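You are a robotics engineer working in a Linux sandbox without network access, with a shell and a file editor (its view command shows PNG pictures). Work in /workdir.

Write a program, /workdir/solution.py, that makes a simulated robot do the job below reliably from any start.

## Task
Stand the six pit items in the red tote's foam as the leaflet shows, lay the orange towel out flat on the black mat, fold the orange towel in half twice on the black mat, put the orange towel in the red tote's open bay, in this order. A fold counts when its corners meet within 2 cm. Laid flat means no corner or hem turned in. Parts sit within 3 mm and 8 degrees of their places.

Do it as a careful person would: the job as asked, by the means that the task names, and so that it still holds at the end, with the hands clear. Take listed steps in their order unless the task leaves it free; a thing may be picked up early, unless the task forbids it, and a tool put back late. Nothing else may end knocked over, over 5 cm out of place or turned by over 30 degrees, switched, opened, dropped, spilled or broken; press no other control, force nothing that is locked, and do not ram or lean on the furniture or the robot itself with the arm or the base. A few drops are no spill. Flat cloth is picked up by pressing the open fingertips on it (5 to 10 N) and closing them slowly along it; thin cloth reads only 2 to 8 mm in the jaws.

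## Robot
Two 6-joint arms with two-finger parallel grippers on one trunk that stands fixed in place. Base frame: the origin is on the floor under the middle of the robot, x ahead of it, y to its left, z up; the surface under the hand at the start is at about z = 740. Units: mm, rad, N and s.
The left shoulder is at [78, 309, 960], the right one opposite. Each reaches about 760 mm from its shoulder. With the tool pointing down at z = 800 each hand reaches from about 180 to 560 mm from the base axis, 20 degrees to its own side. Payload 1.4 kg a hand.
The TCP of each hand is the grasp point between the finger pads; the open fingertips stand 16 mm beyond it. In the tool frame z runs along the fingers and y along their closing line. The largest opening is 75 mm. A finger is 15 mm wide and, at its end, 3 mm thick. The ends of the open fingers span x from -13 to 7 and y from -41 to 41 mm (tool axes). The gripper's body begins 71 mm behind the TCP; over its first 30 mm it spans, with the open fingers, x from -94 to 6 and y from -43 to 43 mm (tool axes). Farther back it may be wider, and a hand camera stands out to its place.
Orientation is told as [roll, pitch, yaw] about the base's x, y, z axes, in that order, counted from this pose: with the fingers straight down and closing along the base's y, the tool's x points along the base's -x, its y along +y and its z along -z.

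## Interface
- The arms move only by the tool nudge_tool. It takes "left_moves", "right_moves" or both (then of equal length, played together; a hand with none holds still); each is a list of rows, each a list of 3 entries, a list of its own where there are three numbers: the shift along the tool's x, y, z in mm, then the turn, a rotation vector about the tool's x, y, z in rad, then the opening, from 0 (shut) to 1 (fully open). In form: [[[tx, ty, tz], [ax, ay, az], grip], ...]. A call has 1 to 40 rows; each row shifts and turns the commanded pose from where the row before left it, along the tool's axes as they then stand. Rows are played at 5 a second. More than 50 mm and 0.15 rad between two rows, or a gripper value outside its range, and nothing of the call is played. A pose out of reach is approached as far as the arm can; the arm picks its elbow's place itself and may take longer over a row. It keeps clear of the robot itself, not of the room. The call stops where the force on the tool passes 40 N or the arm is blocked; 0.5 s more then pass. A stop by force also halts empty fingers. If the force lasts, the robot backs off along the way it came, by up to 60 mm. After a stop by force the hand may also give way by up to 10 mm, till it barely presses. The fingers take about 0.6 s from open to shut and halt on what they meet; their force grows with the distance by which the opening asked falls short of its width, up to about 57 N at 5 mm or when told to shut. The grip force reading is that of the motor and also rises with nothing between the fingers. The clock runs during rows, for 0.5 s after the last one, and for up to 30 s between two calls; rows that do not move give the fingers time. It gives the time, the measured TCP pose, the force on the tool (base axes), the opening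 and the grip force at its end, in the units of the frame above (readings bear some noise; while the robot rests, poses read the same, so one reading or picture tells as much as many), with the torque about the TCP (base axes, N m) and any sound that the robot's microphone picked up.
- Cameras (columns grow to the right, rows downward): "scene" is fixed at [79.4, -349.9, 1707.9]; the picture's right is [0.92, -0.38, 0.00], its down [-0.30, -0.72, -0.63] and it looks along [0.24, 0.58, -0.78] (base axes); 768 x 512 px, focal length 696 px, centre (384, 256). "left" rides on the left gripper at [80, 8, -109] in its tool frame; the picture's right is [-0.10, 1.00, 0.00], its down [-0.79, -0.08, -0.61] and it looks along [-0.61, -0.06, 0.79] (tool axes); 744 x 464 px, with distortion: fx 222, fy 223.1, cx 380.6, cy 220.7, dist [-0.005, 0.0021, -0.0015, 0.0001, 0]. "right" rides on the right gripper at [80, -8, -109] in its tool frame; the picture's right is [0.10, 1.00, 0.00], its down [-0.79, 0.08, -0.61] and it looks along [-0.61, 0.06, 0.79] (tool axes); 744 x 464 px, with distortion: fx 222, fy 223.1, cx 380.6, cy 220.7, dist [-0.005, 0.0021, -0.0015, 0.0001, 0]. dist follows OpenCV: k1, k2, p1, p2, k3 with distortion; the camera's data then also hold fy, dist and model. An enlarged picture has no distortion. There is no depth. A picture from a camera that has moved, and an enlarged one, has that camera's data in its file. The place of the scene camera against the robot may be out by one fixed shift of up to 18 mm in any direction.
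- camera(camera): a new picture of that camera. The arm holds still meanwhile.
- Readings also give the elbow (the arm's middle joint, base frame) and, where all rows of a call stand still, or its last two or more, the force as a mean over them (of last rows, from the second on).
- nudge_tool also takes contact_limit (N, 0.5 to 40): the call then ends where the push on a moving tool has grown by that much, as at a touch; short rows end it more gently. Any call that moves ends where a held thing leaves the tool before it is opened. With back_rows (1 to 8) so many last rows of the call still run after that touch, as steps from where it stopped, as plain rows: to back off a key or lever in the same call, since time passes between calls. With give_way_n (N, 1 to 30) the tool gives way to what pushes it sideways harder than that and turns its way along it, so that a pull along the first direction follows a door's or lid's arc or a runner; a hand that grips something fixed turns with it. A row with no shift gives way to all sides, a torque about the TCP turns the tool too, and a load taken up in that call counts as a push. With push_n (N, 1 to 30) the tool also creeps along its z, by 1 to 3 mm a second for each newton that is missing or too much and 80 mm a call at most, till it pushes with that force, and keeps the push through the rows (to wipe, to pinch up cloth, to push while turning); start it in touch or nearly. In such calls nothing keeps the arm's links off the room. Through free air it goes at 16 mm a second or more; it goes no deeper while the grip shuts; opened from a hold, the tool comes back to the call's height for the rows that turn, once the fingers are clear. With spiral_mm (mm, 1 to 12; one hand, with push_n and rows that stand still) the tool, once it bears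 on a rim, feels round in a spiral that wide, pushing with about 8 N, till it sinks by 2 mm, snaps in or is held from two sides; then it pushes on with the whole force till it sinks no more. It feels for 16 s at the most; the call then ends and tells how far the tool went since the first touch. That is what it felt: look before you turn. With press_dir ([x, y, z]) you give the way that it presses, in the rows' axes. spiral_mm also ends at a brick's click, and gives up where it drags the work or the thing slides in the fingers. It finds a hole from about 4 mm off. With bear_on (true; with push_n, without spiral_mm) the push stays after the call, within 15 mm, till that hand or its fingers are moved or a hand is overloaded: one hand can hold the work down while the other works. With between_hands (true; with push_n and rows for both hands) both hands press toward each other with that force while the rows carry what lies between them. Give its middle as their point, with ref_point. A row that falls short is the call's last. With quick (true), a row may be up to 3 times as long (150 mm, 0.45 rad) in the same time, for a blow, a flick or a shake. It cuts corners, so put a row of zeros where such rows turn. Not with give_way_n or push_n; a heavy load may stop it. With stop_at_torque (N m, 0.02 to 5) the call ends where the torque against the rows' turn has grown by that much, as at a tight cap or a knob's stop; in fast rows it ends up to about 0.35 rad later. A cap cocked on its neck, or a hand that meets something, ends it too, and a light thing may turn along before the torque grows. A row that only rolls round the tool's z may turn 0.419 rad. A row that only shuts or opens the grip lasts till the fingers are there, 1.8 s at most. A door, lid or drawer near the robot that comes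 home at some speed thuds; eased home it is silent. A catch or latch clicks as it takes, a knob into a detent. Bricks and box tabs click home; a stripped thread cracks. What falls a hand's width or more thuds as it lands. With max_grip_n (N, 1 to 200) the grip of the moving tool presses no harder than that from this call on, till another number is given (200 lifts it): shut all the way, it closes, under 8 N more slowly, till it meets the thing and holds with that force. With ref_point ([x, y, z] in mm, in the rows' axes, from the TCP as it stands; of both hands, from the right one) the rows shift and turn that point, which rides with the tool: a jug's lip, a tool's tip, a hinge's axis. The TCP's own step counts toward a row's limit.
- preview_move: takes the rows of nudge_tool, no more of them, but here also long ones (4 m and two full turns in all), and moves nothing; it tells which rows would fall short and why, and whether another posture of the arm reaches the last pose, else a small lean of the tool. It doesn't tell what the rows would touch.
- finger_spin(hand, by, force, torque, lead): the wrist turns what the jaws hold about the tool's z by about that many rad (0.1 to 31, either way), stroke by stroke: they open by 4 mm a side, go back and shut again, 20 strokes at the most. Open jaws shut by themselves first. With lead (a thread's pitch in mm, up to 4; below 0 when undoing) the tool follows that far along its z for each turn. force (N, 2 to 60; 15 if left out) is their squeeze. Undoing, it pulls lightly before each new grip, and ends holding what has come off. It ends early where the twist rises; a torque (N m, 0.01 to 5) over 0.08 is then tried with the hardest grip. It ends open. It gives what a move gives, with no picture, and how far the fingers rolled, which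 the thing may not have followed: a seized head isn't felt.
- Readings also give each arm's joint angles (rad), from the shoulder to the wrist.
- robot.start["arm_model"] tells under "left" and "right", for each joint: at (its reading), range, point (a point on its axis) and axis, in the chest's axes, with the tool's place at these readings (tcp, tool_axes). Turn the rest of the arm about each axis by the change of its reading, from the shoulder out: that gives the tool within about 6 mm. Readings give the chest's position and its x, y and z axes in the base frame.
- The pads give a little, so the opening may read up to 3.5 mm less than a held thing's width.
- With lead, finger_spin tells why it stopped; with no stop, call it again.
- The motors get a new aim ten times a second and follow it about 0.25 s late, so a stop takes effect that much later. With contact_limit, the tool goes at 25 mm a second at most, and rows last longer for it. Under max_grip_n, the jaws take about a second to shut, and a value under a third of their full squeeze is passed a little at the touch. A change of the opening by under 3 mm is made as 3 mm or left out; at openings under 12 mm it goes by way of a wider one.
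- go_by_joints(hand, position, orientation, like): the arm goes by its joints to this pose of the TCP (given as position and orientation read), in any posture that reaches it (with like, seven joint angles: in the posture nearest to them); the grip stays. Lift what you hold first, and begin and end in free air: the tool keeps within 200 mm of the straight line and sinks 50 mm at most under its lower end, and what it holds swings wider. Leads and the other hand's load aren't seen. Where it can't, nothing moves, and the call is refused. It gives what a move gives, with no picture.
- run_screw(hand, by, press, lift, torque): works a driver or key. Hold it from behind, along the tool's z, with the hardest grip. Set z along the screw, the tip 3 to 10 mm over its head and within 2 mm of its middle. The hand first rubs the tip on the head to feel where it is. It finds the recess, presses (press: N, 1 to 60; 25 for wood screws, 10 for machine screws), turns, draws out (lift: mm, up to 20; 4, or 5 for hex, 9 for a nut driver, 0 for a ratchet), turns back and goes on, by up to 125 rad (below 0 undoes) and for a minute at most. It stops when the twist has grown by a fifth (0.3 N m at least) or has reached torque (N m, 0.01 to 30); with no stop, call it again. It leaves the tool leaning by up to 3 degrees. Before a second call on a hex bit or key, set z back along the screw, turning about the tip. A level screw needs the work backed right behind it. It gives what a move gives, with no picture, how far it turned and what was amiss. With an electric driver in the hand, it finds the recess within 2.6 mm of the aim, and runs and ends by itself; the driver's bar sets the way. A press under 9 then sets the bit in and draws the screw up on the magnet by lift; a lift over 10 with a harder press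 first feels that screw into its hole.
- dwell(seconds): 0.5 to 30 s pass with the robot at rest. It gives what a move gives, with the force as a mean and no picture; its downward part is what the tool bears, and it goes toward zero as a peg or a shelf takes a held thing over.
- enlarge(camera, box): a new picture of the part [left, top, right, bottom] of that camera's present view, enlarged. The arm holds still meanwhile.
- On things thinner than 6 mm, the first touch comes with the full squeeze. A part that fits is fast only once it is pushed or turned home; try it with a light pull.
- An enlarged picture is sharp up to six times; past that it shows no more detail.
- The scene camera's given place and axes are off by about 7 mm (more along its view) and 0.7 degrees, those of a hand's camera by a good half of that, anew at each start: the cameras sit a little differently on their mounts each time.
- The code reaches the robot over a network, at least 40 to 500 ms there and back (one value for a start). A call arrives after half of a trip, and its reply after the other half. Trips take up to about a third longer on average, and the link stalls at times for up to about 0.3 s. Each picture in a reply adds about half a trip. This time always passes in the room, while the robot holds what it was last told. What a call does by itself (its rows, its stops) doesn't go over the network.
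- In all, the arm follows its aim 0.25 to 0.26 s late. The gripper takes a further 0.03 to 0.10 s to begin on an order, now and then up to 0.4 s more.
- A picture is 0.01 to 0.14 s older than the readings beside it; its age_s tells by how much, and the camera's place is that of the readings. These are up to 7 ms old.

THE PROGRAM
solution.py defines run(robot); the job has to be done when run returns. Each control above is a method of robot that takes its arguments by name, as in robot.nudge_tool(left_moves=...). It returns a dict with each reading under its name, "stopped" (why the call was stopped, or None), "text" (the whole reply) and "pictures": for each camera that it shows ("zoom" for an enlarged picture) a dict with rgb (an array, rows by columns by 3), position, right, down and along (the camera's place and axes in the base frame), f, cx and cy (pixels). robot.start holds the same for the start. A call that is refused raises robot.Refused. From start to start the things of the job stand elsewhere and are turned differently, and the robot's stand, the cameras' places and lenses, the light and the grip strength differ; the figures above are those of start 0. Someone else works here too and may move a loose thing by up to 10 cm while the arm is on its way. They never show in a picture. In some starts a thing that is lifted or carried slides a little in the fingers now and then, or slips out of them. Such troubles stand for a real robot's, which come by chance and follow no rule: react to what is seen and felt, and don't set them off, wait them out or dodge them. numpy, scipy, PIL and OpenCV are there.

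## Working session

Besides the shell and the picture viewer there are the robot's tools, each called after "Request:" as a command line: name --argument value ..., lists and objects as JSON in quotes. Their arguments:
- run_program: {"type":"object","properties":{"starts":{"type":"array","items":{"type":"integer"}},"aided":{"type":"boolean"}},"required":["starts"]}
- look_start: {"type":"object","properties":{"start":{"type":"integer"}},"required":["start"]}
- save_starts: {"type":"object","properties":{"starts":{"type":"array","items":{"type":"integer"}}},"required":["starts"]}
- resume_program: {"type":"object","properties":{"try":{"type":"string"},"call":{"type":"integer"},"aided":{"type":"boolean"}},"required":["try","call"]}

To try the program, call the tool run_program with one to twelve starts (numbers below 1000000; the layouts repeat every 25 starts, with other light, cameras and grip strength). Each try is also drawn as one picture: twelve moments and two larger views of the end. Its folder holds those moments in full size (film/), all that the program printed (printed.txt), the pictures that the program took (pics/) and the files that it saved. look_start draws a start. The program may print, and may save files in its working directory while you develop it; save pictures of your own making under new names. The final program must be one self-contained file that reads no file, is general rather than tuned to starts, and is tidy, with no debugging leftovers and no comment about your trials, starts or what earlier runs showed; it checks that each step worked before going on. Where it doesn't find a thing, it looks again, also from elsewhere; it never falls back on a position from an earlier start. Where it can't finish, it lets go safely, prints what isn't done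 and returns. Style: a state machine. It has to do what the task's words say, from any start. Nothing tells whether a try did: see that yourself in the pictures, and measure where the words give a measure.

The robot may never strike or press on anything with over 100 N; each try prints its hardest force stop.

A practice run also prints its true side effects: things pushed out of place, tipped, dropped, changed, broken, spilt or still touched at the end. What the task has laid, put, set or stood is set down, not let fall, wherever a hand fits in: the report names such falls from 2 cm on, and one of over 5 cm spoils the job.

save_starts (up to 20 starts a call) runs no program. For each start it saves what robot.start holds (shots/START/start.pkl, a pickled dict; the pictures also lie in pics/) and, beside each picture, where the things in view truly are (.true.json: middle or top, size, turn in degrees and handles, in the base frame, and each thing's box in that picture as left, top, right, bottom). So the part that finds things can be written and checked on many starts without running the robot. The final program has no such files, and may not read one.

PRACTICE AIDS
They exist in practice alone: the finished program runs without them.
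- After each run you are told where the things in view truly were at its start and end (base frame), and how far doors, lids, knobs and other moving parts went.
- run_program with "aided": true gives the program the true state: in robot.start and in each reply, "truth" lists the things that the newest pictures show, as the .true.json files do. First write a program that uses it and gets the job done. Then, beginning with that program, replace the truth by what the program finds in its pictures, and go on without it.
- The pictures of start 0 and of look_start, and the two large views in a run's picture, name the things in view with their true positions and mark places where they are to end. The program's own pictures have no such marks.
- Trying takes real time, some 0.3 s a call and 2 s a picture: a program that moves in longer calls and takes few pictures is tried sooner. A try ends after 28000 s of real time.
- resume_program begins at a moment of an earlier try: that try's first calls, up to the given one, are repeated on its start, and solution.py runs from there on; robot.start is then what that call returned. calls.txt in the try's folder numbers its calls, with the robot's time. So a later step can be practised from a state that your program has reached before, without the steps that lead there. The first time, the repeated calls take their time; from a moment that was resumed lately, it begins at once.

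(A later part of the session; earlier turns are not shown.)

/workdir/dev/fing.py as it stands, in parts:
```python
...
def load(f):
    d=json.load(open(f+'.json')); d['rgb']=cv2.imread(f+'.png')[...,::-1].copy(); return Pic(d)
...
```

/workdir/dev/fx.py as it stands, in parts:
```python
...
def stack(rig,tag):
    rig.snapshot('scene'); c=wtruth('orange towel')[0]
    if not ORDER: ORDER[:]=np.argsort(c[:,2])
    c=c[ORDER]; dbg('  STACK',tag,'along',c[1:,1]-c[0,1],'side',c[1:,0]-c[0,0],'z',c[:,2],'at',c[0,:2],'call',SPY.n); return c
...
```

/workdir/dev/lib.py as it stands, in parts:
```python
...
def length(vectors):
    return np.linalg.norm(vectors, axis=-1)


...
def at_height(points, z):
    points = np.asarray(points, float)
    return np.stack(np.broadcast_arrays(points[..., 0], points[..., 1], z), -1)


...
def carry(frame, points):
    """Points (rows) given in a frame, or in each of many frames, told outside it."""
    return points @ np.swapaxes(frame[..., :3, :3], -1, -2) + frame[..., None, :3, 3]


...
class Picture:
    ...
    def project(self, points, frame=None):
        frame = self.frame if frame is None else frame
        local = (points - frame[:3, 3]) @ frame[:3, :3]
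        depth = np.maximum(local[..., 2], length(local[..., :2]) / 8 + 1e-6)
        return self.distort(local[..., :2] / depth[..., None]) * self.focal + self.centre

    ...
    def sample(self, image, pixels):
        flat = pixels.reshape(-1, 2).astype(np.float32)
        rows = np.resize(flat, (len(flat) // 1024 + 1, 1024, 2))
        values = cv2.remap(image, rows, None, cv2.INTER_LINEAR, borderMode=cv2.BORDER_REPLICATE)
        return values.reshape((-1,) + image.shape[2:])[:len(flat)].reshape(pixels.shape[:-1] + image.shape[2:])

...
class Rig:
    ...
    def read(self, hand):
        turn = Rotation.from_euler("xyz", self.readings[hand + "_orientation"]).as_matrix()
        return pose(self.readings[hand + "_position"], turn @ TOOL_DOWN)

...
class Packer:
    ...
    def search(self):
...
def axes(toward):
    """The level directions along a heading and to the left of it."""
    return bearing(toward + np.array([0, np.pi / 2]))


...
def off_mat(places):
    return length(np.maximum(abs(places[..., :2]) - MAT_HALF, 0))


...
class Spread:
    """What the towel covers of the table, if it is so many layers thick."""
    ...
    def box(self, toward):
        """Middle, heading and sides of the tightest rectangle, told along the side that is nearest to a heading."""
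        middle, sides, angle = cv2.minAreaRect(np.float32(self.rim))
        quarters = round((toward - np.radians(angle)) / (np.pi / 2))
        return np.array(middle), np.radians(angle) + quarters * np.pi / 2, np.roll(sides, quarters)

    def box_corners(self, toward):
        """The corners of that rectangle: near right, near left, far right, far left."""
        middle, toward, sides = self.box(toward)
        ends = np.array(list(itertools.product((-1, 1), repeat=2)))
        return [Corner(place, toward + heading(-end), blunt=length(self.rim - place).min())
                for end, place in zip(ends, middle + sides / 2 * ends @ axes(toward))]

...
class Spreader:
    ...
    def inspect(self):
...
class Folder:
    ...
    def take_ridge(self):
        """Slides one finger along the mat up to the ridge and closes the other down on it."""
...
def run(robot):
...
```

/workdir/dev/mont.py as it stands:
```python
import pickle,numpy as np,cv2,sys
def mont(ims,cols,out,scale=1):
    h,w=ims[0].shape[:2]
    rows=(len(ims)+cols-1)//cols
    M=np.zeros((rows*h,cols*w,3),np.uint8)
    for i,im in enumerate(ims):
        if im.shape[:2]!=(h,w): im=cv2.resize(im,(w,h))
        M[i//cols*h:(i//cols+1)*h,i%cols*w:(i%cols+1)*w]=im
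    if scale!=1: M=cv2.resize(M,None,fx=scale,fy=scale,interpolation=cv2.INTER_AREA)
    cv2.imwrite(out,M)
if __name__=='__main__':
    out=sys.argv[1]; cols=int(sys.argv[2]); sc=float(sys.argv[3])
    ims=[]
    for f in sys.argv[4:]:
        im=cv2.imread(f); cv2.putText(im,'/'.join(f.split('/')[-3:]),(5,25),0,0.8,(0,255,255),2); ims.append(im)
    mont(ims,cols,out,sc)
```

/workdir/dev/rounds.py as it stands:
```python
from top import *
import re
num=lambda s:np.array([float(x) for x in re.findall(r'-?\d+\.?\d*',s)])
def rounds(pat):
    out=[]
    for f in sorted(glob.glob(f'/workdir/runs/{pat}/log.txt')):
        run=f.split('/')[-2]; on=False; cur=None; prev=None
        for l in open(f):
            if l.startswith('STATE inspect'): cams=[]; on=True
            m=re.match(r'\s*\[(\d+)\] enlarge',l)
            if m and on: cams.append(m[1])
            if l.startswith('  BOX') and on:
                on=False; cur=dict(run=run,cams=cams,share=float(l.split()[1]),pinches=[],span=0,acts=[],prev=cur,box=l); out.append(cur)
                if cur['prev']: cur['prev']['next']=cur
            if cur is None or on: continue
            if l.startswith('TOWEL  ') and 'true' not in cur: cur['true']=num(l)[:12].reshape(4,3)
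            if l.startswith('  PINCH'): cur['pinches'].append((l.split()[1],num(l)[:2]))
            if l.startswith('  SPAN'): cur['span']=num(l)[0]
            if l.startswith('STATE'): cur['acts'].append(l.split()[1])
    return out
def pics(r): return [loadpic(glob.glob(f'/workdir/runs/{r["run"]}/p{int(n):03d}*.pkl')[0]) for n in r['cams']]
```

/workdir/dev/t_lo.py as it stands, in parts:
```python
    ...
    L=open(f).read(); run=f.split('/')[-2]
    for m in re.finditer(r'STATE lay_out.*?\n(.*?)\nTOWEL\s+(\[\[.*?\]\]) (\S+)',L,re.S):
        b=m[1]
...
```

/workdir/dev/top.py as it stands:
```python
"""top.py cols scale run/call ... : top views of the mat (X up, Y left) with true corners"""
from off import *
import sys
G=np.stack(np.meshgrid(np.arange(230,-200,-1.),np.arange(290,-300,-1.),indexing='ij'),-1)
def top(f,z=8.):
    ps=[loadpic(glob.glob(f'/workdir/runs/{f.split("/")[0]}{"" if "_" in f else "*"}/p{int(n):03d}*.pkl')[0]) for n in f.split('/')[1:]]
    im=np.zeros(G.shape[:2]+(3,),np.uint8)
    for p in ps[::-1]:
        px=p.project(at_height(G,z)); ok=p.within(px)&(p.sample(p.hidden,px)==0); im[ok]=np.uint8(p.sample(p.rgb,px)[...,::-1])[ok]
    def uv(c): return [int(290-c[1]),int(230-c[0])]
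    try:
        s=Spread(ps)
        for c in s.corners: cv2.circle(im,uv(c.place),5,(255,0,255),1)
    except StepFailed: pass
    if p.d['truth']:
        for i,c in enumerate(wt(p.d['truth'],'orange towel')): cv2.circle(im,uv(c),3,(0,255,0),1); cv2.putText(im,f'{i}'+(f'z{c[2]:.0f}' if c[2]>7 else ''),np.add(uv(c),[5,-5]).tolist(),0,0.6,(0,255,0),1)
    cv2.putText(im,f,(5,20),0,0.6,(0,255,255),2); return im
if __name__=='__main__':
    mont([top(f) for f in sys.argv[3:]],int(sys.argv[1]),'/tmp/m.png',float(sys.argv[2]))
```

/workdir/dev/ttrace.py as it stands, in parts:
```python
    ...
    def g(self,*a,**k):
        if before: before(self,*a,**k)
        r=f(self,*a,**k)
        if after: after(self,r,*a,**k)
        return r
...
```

```bash
cd /workdir/dev; cat > t_rg.py <<'E'
from off import *
import re
for f in sorted(sum((glob.glob(f'/workdir/runs/{p}/log.txt') for p in sys.argv[1:]),[])):
    L=open(f).read(); run=f.split('/')[-2]
    for m in re.finditer(r'STATE take_ridge.*?\n(.*?)  PINCH (\w+) \[(.*?)\].*?lean (\S+) width (\S+)',L,re.S):
        b=m[1]; n=re.findall(r'\[(\d+)\] camera',b)[-1]; d=pickle.load(open(glob.glob(f[:-7]+f'p{int(n):03d}_*')[0],'rb')); g=np.array([float(x) for x in m[3].split()])
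        ls=b.split('\n'); i=max(k for k,l in enumerate(ls) if '] camera' in l); pos=lambda l:carry(d['base'],np.array([eval(re.search(r' p(\[.*?\])',l)[1])]))[0]
        last=[l for l in ls[:i] if 'nudge' in l][-1]; T=d['tools'][m[2]]; off=T[:3,3]-pos(last)
        low=min((T[:3,:3]@[0,s*27.5,16] for s in(1,-1)),key=lambda v:v[2]); o=[]
        for l in [l for l in ls[i:] if 'nudge' in l][-4:-1]:
            w=float(re.search(r' w(\S+)',l)[1]); lw=min((T[:3,:3]@[0,s*w/2,16] for s in(1,-1)),key=lambda v:v[2]); p=pos(l)+off+lw
            o.append('y%4.0f z%3.0f F%s%s'%(p[1]-g[1],p[2],np.round(d['base'][:3,:3]@eval(re.search(r' F(\[.*?\])',l)[1]))[1:].astype(int),' STOP' if 'stopped' in l else ''))
        print(run[:3],run[9:],m[2][0],'w',m[5],'lean',m[4],'tilt %.0f'%np.degrees(np.arctan2(T[1,2],-T[2,2])),' | '.join(o))
E
python3 t_rg.py '08[479]*' | cut -c1-170; python3 t_f2.py '089*' | cut -c1-170
```

```text
084 100 r w 7.3 lean 12.0 tilt 60 y -32 z  5 F[-2  0] STOP | y  -8 z  6 F[0 0] | y  -6 z 12 F[ 2 -1] STOP
084 102 r w 9.0 lean 0.0 tilt 59 y -36 z  2 F[-1  2] | y  -6 z  2 F[-3  3] | y   0 z  6 F[1 2]
084 112 r w 8.0 lean 6.0 tilt 60 y -35 z  2 F[-2  3] | y  -5 z  3 F[-3  3] | y   3 z 11 F[0 2]
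084 113 r w 0.0 lean 0.0 tilt 60 y -37 z  3 F[-2  5] | y -34 z  4 F[2 0] STOP | y -31 z  7 F[0 2]
084 113 r w 3.1 lean 0.0 tilt 61 y -35 z  3 F[-3  5] | y -24 z  4 F[ 1 -1] STOP | y -20 z 11 F[1 2]
084 114 r w 7.6 lean 0.0 tilt 60 y -36 z  4 F[1 0] | y  -6 z  4 F[-5  2] | y  -0 z  9 F[0 2]
084 121 r w 8.9 lean 3.0 tilt 61 y -36 z  4 F[-4  4] | y  -8 z  6 F[-2  2] | y   0 z  9 F[3 1]
087 126 r w 9.3 lean 0.0 tilt 60 y -37 z  2 F[-4  4] | y -11 z  3 F[-4  3] | y  -1 z  7 F[0 3]
087 143 r w 7.0 lean 6.0 tilt 61 y -36 z  4 F[ 3 -2] STOP | y  -7 z 10 F[-6  2] | y  -3 z 15 F[-2  2]
089 150 r w 6.0 lean 12.0 tilt 61 y -32 z  5 F[-4  4] | y -16 z  6 F[-4  0] STOP | y -13 z 10 F[ 6 -1]
089 151 r w 0.0 lean 0.0 tilt 61 y -34 z  3 F[0 1] | y -33 z  4 F[2 0] STOP | y -32 z 10 F[0 2]
089 151 r w 0.0 lean 0.0 tilt 59 y -34 z  4 F[-2  2] | y -28 z  4 F[2 0] STOP | y -24 z 11 F[1 2]
089 151 r w 8.3 lean 0.0 tilt 60 y -34 z  3 F[-5  5] | y -18 z  5 F[2 0] STOP | y -15 z 13 F[1 3]
089 153 r w 4.2 lean 0.0 tilt 60 y -35 z  3 F[-4  3] | y -23 z  4 F[2 0] STOP | y -19 z 13 F[0 1]
089 154 l w 5.1 lean 12.0 tilt 61 y -35 z  3 F[2 5] | y -26 z  4 F[0 0] STOP | y -25 z  7 F[2 3]
089 156 r w 8.5 lean -3.0 tilt 61 y -34 z  3 F[-5  5] | y -20 z  4 F[1 0] STOP | y -17 z 12 F[1 2]
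089 159 r w 0.0 lean -3.0 tilt 62 y -34 z  3 F[-2  2] | y -30 z  3 F[ 2 -1] STOP | y -28 z  9 F[0 2]
089 159 r w 0.0 lean -3.0 tilt 61 y -35 z  3 F[-5  5] | y -32 z  4 F[2 0] STOP | y -31 z  9 F[1 1]
089 159 r w 8.7 lean -3.0 tilt 61 y -33 z  4 F[-4  6] | y   3 z  4 F[-7  5] | y  11 z  7 F[0 3]
089 162 r w 4.0 lean 6.0 tilt 61 y -34 z  5 F[-1  2] | y -25 z  6 F[2 1] STOP | y -20 z 15 F[1 1]
089 163 r w 0.0 lean 0.0 tilt 61 y -36 z  2 F[-7  7] | y -34 z  3 F[ 1 -1] STOP | y -33 z  6 F[1 1]
089 163 r w 5.5 lean 0.0 tilt 61 y -35 z  2 F[-4  4] | y -25 z  3 F[1 0] STOP | y -24 z  9 F[1 2]
089 164 r w 8.0 lean 0.0 tilt 60 y -35 z  3 F[-5  4] | y -13 z  4 F[-8  7] | y   1 z  7 F[-1  4]
089_start150 ['466', '469'] gap 14 sides [201. 143.] hem side 197 fold side 190 open end 144 ridge 135 [12, 2, 5, 6] True [[-10, 0], [-6, -2], [2, -6], [-6, -2]]
089_start151 ['642', '645'] gap 22 sides [206. 140.] hem side 207 fold side 193 open end 128 ridge 141 [5, 1, 12, 9] True [[-15, -5], [-22, -4], [0, -9], [-18, -3]]
089_start151 ['835'] gap 10 sides [197. 143.] hem side 197 fold side 184 open end 138 ridge 140 [9, 4, 4, 5] True [[-8, 2], [-3, -1], [0, -4], [-9, -8]]
089_start151 ['854'] gap 10 sides [197. 143.] hem side 197 fold side 185 open end 136 ridge 141 [9, 5, 3, 4] True [[-8, 2], [-3, -2], [0, -4], [-10, -9]]
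089_start151 ['872', '875'] gap 10 sides [194. 145.] hem side 195 fold side 183 open end 133 ridge 140 [7, 3, 5, 7] True [[-7, -1], [-3, -4], [1, -7], [-9, -11]]
089_start152 ['433', '436'] gap 16 sides [203. 142.] hem side 203 fold side 180 open end 127 ridge 145 [14, 1, 10, 10] True [[-12, -5], [-15, -5], [0, -9], [-15, -5]]
089_start152 ['688', '691'] gap 22 sides [205. 142.] hem side 204 fold side 182 open end 136 ridge 140 [12, 1, 13, 5] True [[-14, -2], [-21, 0], [0, -6], [-17, -4]]
089_start153 ['522', '525'] gap 25 sides [209. 143.] hem side 209 fold side 183 open end 138 ridge 141 [15, 2, 12, 4] True [[-20, -6], [-25, -1], [0, -4], [-16, -7]]
089_start153 ['706', '709'] gap 14 sides [205. 143.] hem side 204 fold side 184 open end 133 ridge 144 [10, 2, 10, 9] True [[-15, -4], [-16, -4], [-2, -8], [-12, -3]]
089_start153 ['1003', '1006'] gap 9 sides [197. 137.] hem side 196 fold side 180 open end 137 ridge 135 [13, 1, 6, 6] True [[-4, -3], [0, -5], [-6, 0], [-8, -3]]
089_start154 ['395', '398'] gap 21 sides [191. 148.] hem side 182 fold side 183 open end 130 ridge 149 [10, 0, 13, 12] True [[2, -9], [6, -13], [-13, -3], [-4, -8]]
089_start156 ['529'] gap 21 sides [203. 142.] hem side 197 fold side 195 open end 144 ridge 133 [16, 4, 1, 10] True [[-5, 0], [-12, 1], [3, -7], [-18, -2]]
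089_start159 ['499'] gap 15 sides [203. 152.] hem side 202 fold side 202 open end 135 ridge 125 [23, 6, 0, 13] True [[-14, 1], [-7, -6], [-6, -11], [-13, -7]]
089_start159 ['516', '519'] gap 15 sides [204. 150.] hem side 200 fold side 202 open end 137 ridge 127 [20, 7, 0, 12] True [[-16, 3], [-10, -5], [-8, -10], [-16, -6]]
089_start159 ['537', '540'] gap 15 sides [204. 150.] hem side 200 fold side 203 open end 136 ridge 125 [20, 7, 0, 12] True [[-16, 2], [-9, -5], [-8, -10], [-16, -6]]
089_start162 ['422', '425'] gap 8 sides [194. 140.] hem side 192 fold side 178 open end 138 ridge 134 [15, 1, 7, 4] True [[-2, -4], [-4, 0], [-2, 0], [-9, -3]]
089_start163 ['436', '439'] gap 23 sides [208. 141.] hem side 185 fold side 213 open end 123 ridge 138 [3, 13, 4, 17] True [[-12, -14], [-31, 0], [-13, -12], [-15, -14]]
089_start163 ['454'] gap 23 sides [198. 142.] hem side 194 fold side 197 open end 125 ridge 135 [10, 7, 0, 12] True [[-4, -10], [-23, 4], [-5, -8], [-7, -10]]
089_start164 ['547', '550'] gap 8 sides [198. 142.] hem side 192 fold side 178 open end 142 ridge 135 [15, 5, 8, 8] True [[-5, 1], [-7, -3], [-5, -6], [-12, -3]]
089_start165 ['424'] gap 29 sides [209. 142.] hem side 210 fold side 189 open end 132 ridge 144 [6, 3, 15, 9] True [[-21, -6], [-26, -1], [-16, -4], [2, -9]]
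089_start170 ['594', '597', '600'] gap 19 sides [201. 144.] hem side 202 fold side 179 open end 133 ridge 140 [9, 7, 9, 10] True [[-4, 4], [-6, 1], [-19, -7], [-12, -12]]
089_start170 ['878', '881', '884'] gap 18 sides [210. 148.] hem side 210 fold side 198 open end 146 ridge 144 [17, 2, 2, 16] True [[-11, 3], [-10, -10], [-3, -13], [-18, 
```

View /tmp/m.png

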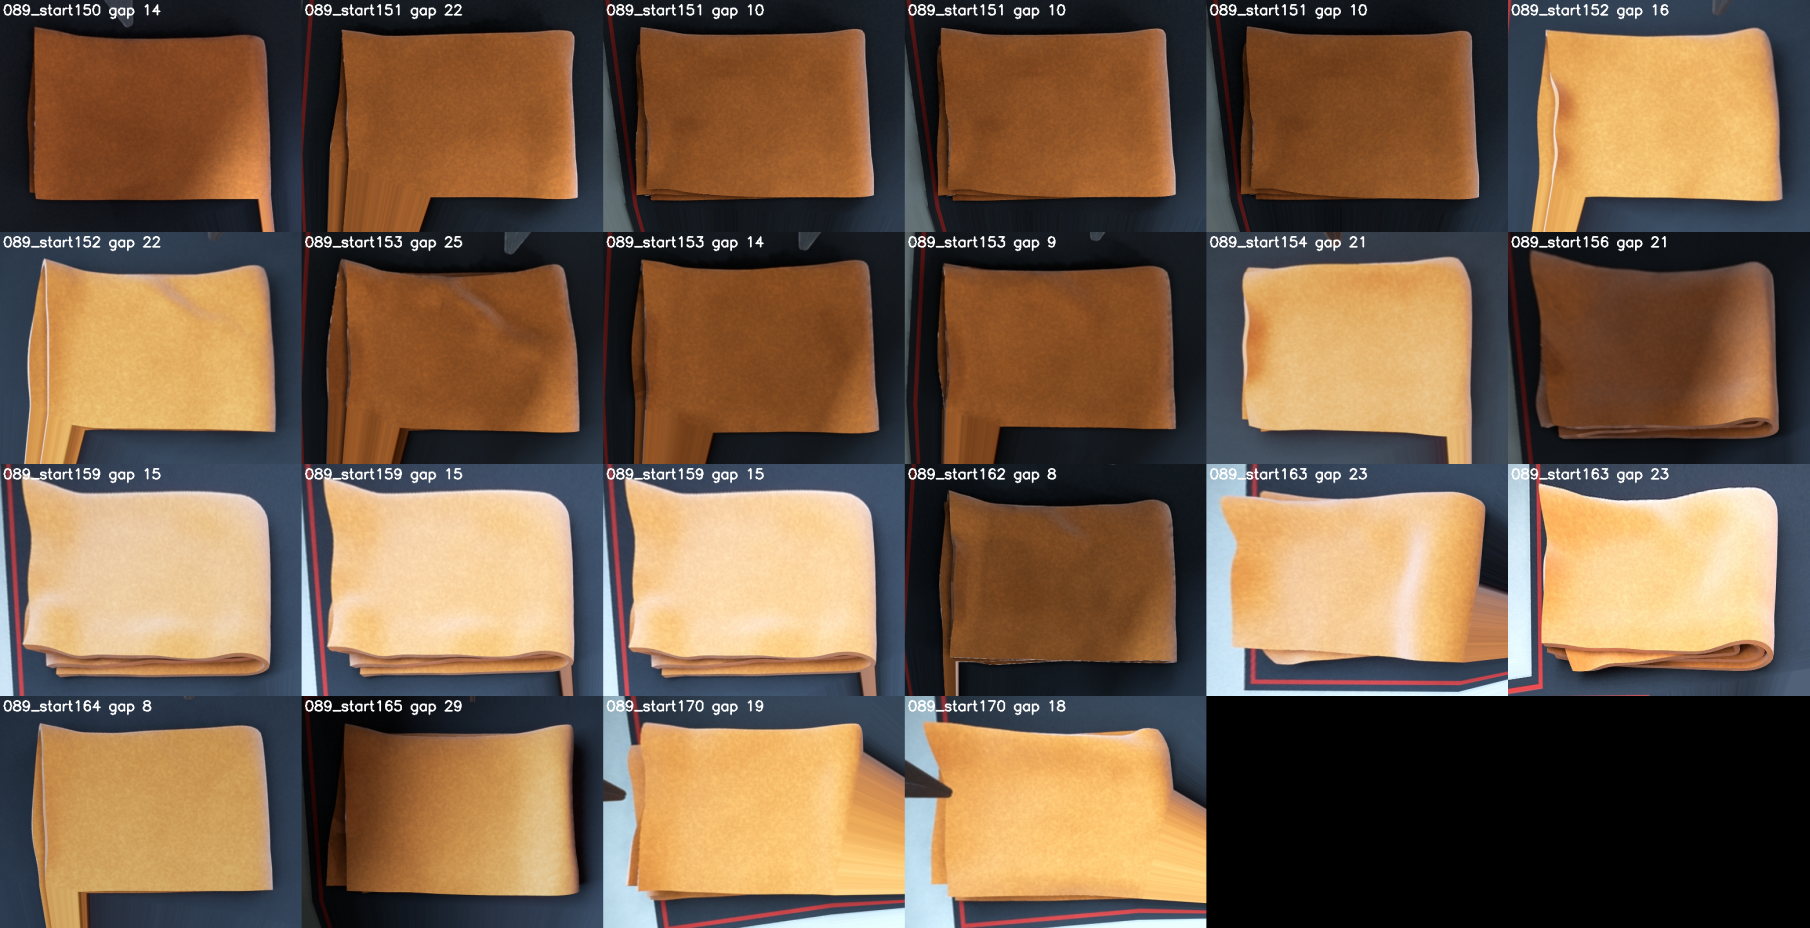

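```bash
cd /workdir/dev; cat > W <<'E'
#!/bin/bash
for r in ../runs/$1*; do echo -n "${r##*start}: "; sed -n '/STATE inspect/,$p' $r/log.txt | awk '/^  BOX/{printf "%s ",substr($2,2)} /STATE trail/{printf "T "} /^  SPAN/{printf "P%d",$2} /STATE draw_out/{printf " "} /STATE lay_out/{printf "L "} /STATE take_hem/{printf "FOLD "} /STATE take_ridge/{printf "STOW "} /^Setback/{printf "<%s> ",substr($0,14,28)}'; echo; done
E
chmod +x W; ./W 089; python3 seq.py 8 0.39 089_start165 089_start170
```

```text
150: .23 T .42 T .46 T .43 <right hand does not hold the> .19 T .42 P475 .56 P328L .91 P329L .94 FOLD .48 .24 STOW .24 
151: .22 T .54 P263 .78 T .45 T .46 T .47 T .25 T .34 T .31 P440 .51 P221 .99 P332L .94 P315L .94 P319L .94 FOLD .48 .24 <corners of the fold do not m> .26 T .21 T .32 T .47 P355 .75 P332L .96 FOLD .48 .24 STOW <right hand does not hold the> .24 STOW <right hand does not hold the> .23 STOW .24 
152: .24 T .47 P254 .43 T .38 P445 .60 P211 .15 P324L .96 FOLD .47 .24 <corners of the fold do not m> .27 T .49 P333 .48 P332L .49 T .47 P336 .49 T .58 P327L .96 FOLD .48 <fingers got only the upper l> .47 .23 <corners of the fold do not m> .26 T .25 T .38 T .49 T .46 T .51 P354 .41 T .46 T .44 P475 .64 P344 .77 P328L .88 T .41 P489
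153: .24 T .32 T .43 T .56 P474 .63 P343L .96 FOLD .48 .24 <corners of the fold do not m> .26 T .27 T .25 T .30 T .48 P343L .97 FOLD .48 .24 <corners of the fold do not m> .27 T .47 P348 .47 P335 .30 T .44 P341 .44 T .53 T .54 P459 .57 P333L .96 FOLD .47 .22 STOW .23 
154: .23 T .48 P329 .38 T .50 P421 .60 P200 .89 P345 .96 FOLD .49 .23 STOW .24 
156: .24 T .45 T .50 P442 .58 P340L .92 P315L .94 P321L .95 FOLD .47 .22 STOW .21 
159: .24 T .33 <left arm fell short (stopped> .35 T .43 P338 .95 FOLD .47 .24 STOW <right hand does not hold the> .24 STOW <right hand does not hold the> .24 STOW .10 
162: .24 T .51 <right hand does not get the > .53 P326 .40 P440 .61 P318L .95 FOLD .46 .22 STOW .22 
163: .22 T .35 T .50 P356 .97 P240 .97 FOLD .48 .23 STOW <right hand does not hold the> .22 STOW .23 
164: .23 T .36 T .43 P265 .49 P304 .45 T .38 T .42 T .42 P461 .55 P341L .96 FOLD .47 .23 STOW .24 
165: .22 T .44 T .44 P351 .80 P322L .95 FOLD .48 .24 <corners of the fold do not m> .26 T .26 T .48 P348 .49 P335 .51 T .40 T .49 P331 .91 P326L .95 FOLD <right hand does not hold the> T .55 P448 .59 P227 .90 <right hand does not hold the> T .49 P409 .68 P308 .83 <right hand does not hold the> T .50 P450 .60 <right arm fell short (out of> .61 P444 .47 P312L .89 P329 .97 P328
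170: .22 T .45 T .68 P457 .62 P183 .43 T .49 P453 .51 P397 .51 P329 .68 P234 .72 T .53 P194 .96 P204L .97 FOLD .46 .23 <corners of the fold do not m> .27 T .34 T .43 T .61 P462 .61 P228L .95 P213 .96 P217L .96 FOLD .48 <towel has been moved.> .47 .24 <corners of the fold do not m> .28 T .33 T .41 P275 .75 
```

View /tmp/m.png

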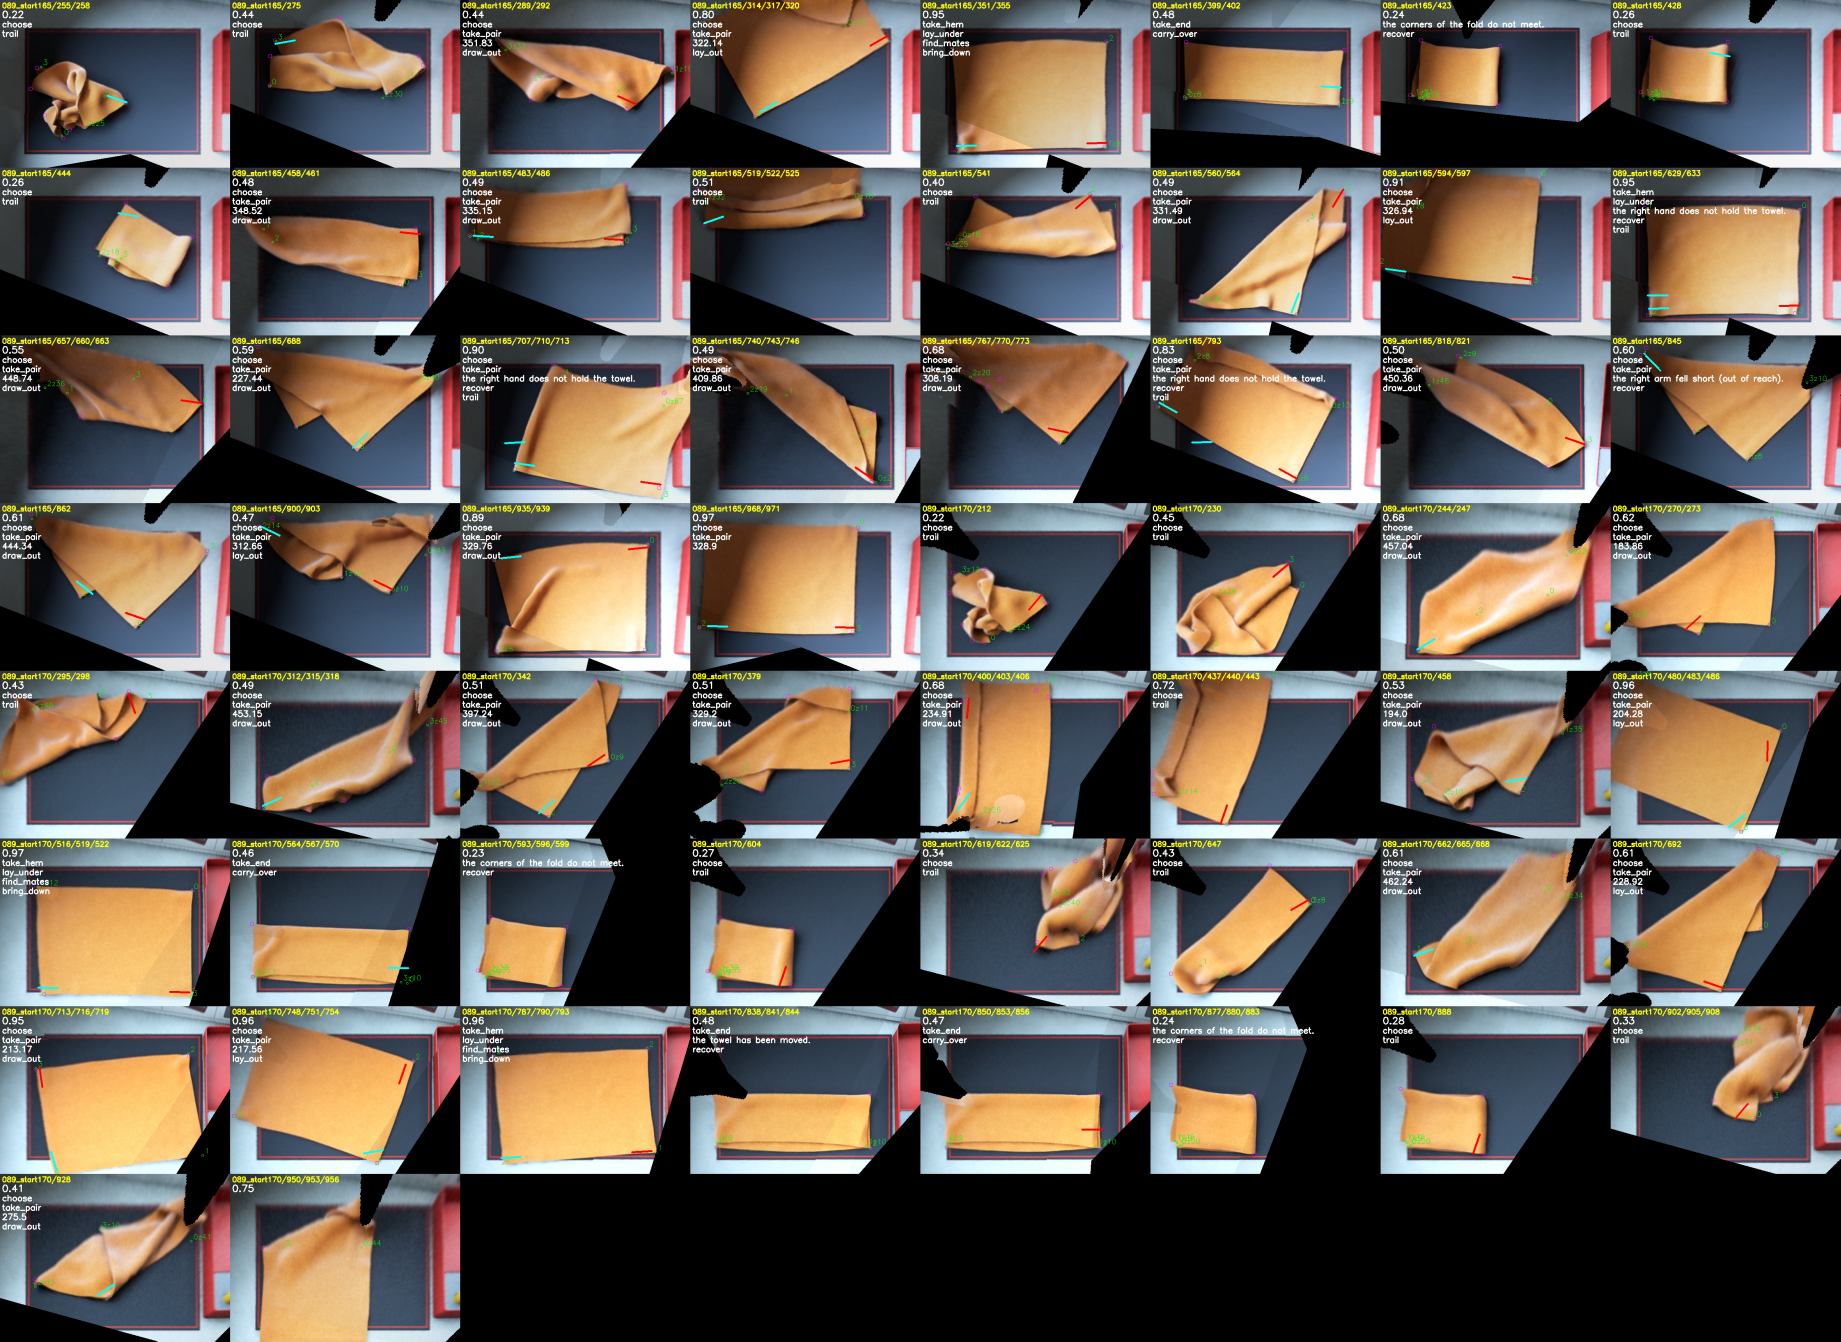

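```bash
cd /workdir/dev; cat > t_fl.py <<'E'
from rounds import *
ims=[]
for f in sorted(sum((glob.glob(f'/workdir/runs/{p}/log.txt') for p in sys.argv[1:]),[])):
    L=open(f).read(); run=f.split('/')[-2]
    for m in re.finditer(r'STATE inspect.*?\n(.*?)(?=\nSTATE (\w+))',L,re.S):
        b=m[1]; x=re.search(r'BOX (\S+)',b)
        if not x or float(x[1])<.9: continue
        cams=re.findall(r'\[(\d+)\] enlarge',b); ps=pics(dict(run=run,cams=cams)); s=Spread(ps); t=re.search(r'TOWEL\s+(\[\[.*?\]\]) (\S+)',b); C=np.array(eval(t[1]))
        D=np.sort([length(a-b) for i,a in enumerate(C) for b in C[:i]])[:4]
        print(run[9:],cams[0],x[1],'true',t[2],m[2],'sides',np.sort(s.box(0.)[2]).round(),'cut',max(int(c.blunt) for c in s.box_corners(0.)),'off %.0f'%off_mat(s.rim).max(),'edges',D.round(),'z',C[:,2].max())
        if m[2]=='take_hem':
            mid,to,_=s.box(0.); G2=np.stack(np.meshgrid(np.arange(160,-160,-1.),np.arange(220,-220,-1.),indexing='ij'),-1)@axes(to)+mid
            p=ps[0]; im=np.ascontiguousarray(np.uint8(p.sample(p.rgb,p.project(at_height(G2,5.))))[...,::-1]); cv2.putText(im,f"{run[9:]} {cams[0]} {t[2]}",(5,25),0,0.8,(255,255,255),2); ims.append(im)
mont(ims,6,'/tmp/m.png',0.68)
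E
python3 t_fl.py '089*' | cut -c1-150
```

```text
150 363 0.91 true 0.93 choose sides [274. 407.] cut 24 off 0 edges [255. 264. 383. 396.] z 10
150 395 0.94 true 0.97 take_hem sides [283. 397.] cut 16 off 5 edges [266. 271. 384. 397.] z 4
151 471 0.99 true 0.92 choose sides [321. 433.] cut 43 off 100 edges [238. 266. 313. 378.] z 62
151 504 0.94 true 0.98 choose sides [283. 397.] cut 17 off 0 edges [265. 268. 383. 396.] z 3
151 538 0.94 true 0.96 choose sides [283. 396.] cut 18 off 0 edges [264. 265. 380. 395.] z 3
151 572 0.94 true 0.96 take_hem sides [283. 397.] cut 17 off 0 edges [266. 268. 379. 396.] z 3
151 764 0.96 true 1.0 take_hem sides [284. 398.] cut 11 off 0 edges [271. 273. 386. 396.] z 7
152 328 1.15 true 0.94 choose sides [477. 496.] cut 197 off 222 edges [228. 278. 350. 399.] z 73
152 366 0.96 true 0.98 take_hem sides [280. 401.] cut 15 off 0 edges [266. 272. 386. 397.] z 9
152 603 0.96 true 0.99 take_hem sides [284. 399.] cut 16 off 0 edges [271. 271. 382. 399.] z 6
153 452 0.96 true 0.99 take_hem sides [281. 407.] cut 16 off 9 edges [271. 271. 384. 398.] z 4
153 635 0.97 true 1.0 take_hem sides [282. 401.] cut 9 off 3 edges [272. 272. 388. 397.] z 4
153 935 0.96 true 1.0 take_hem sides [284. 399.] cut 13 off 0 edges [266. 274. 387. 397.] z 7
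154 326 0.96 true 1.0 take_hem sides [286. 396.] cut 13 off 11 edges [273. 273. 381. 398.] z 3
156 392 0.92 true 0.97 choose sides [278. 399.] cut 22 off 29 edges [268. 276. 370. 398.] z 6
156 428 0.94 true 0.97 choose sides [281. 398.] cut 21 off 14 edges [262. 270. 377. 396.] z 6
156 460 0.95 true 0.98 take_hem sides [280. 400.] cut 20 off 1 edges [268. 271. 373. 397.] z 6
159 428 0.95 true 0.98 take_hem sides [288. 398.] cut 16 off 1 edges [267. 269. 385. 396.] z 6
162 355 0.95 true 0.98 take_hem sides [283. 397.] cut 14 off 0 edges [267. 270. 374. 397.] z 6
163 331 0.97 true 0.97 choose sides [301. 447.] cut 51 off 29 edges [229. 274. 370. 398.] z 29
163 359 0.97 true 1.0 take_hem sides [282. 407.] cut 15 off 8 edges [267. 277. 394. 394.] z 11
164 472 0.96 true 0.99 take_hem sides [280. 401.] cut 12 off 0 edges [272. 273. 383. 400.] z 7
165 352 0.95 true 0.97 take_hem sides [283. 398.] cut 14 off 0 edges [268. 271. 377. 396.] z 8
165 595 0.91 true 0.94 choose sides [278. 397.] cut 61 off 67 edges [164. 275. 343. 367.] z 8
165 630 0.95 true 0.99 take_hem sides [283. 399.] cut 15 off 0 edges [270. 272. 375. 396.] z 3
165 708 0.90 true 0.89 choose sides [335. 429.] cut 66 off 98 edges [248. 273. 277. 387.] z 67
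165 969 0.97 true 1.0 choose sides [286. 398.] cut 10 off 36 edges [274. 274. 392. 397.] z 7
170 481 0.96 true 1.0 choose sides [280. 401.] cut 13 off 84 edges [273. 276. 393. 393.] z 9
170 517 0.97 true 0.99 take_hem sides [280. 405.] cut 18 off 12 edges [275. 276. 384. 395.] z 12
170 714 0.95 true 0.99 choose sides [279. 400.] cut 34 off 29 edges [263. 277. 386. 392.] z 3
170 749 0.96 true 1.0 choose sides [281. 400.] cut 13 off 47 edges [273. 280. 381. 396.] z 3
170 788 0.96 true 0.98 take_hem sides [278. 402.] cut 10 off 7 edges [268. 277. 393. 394.] z 4
```

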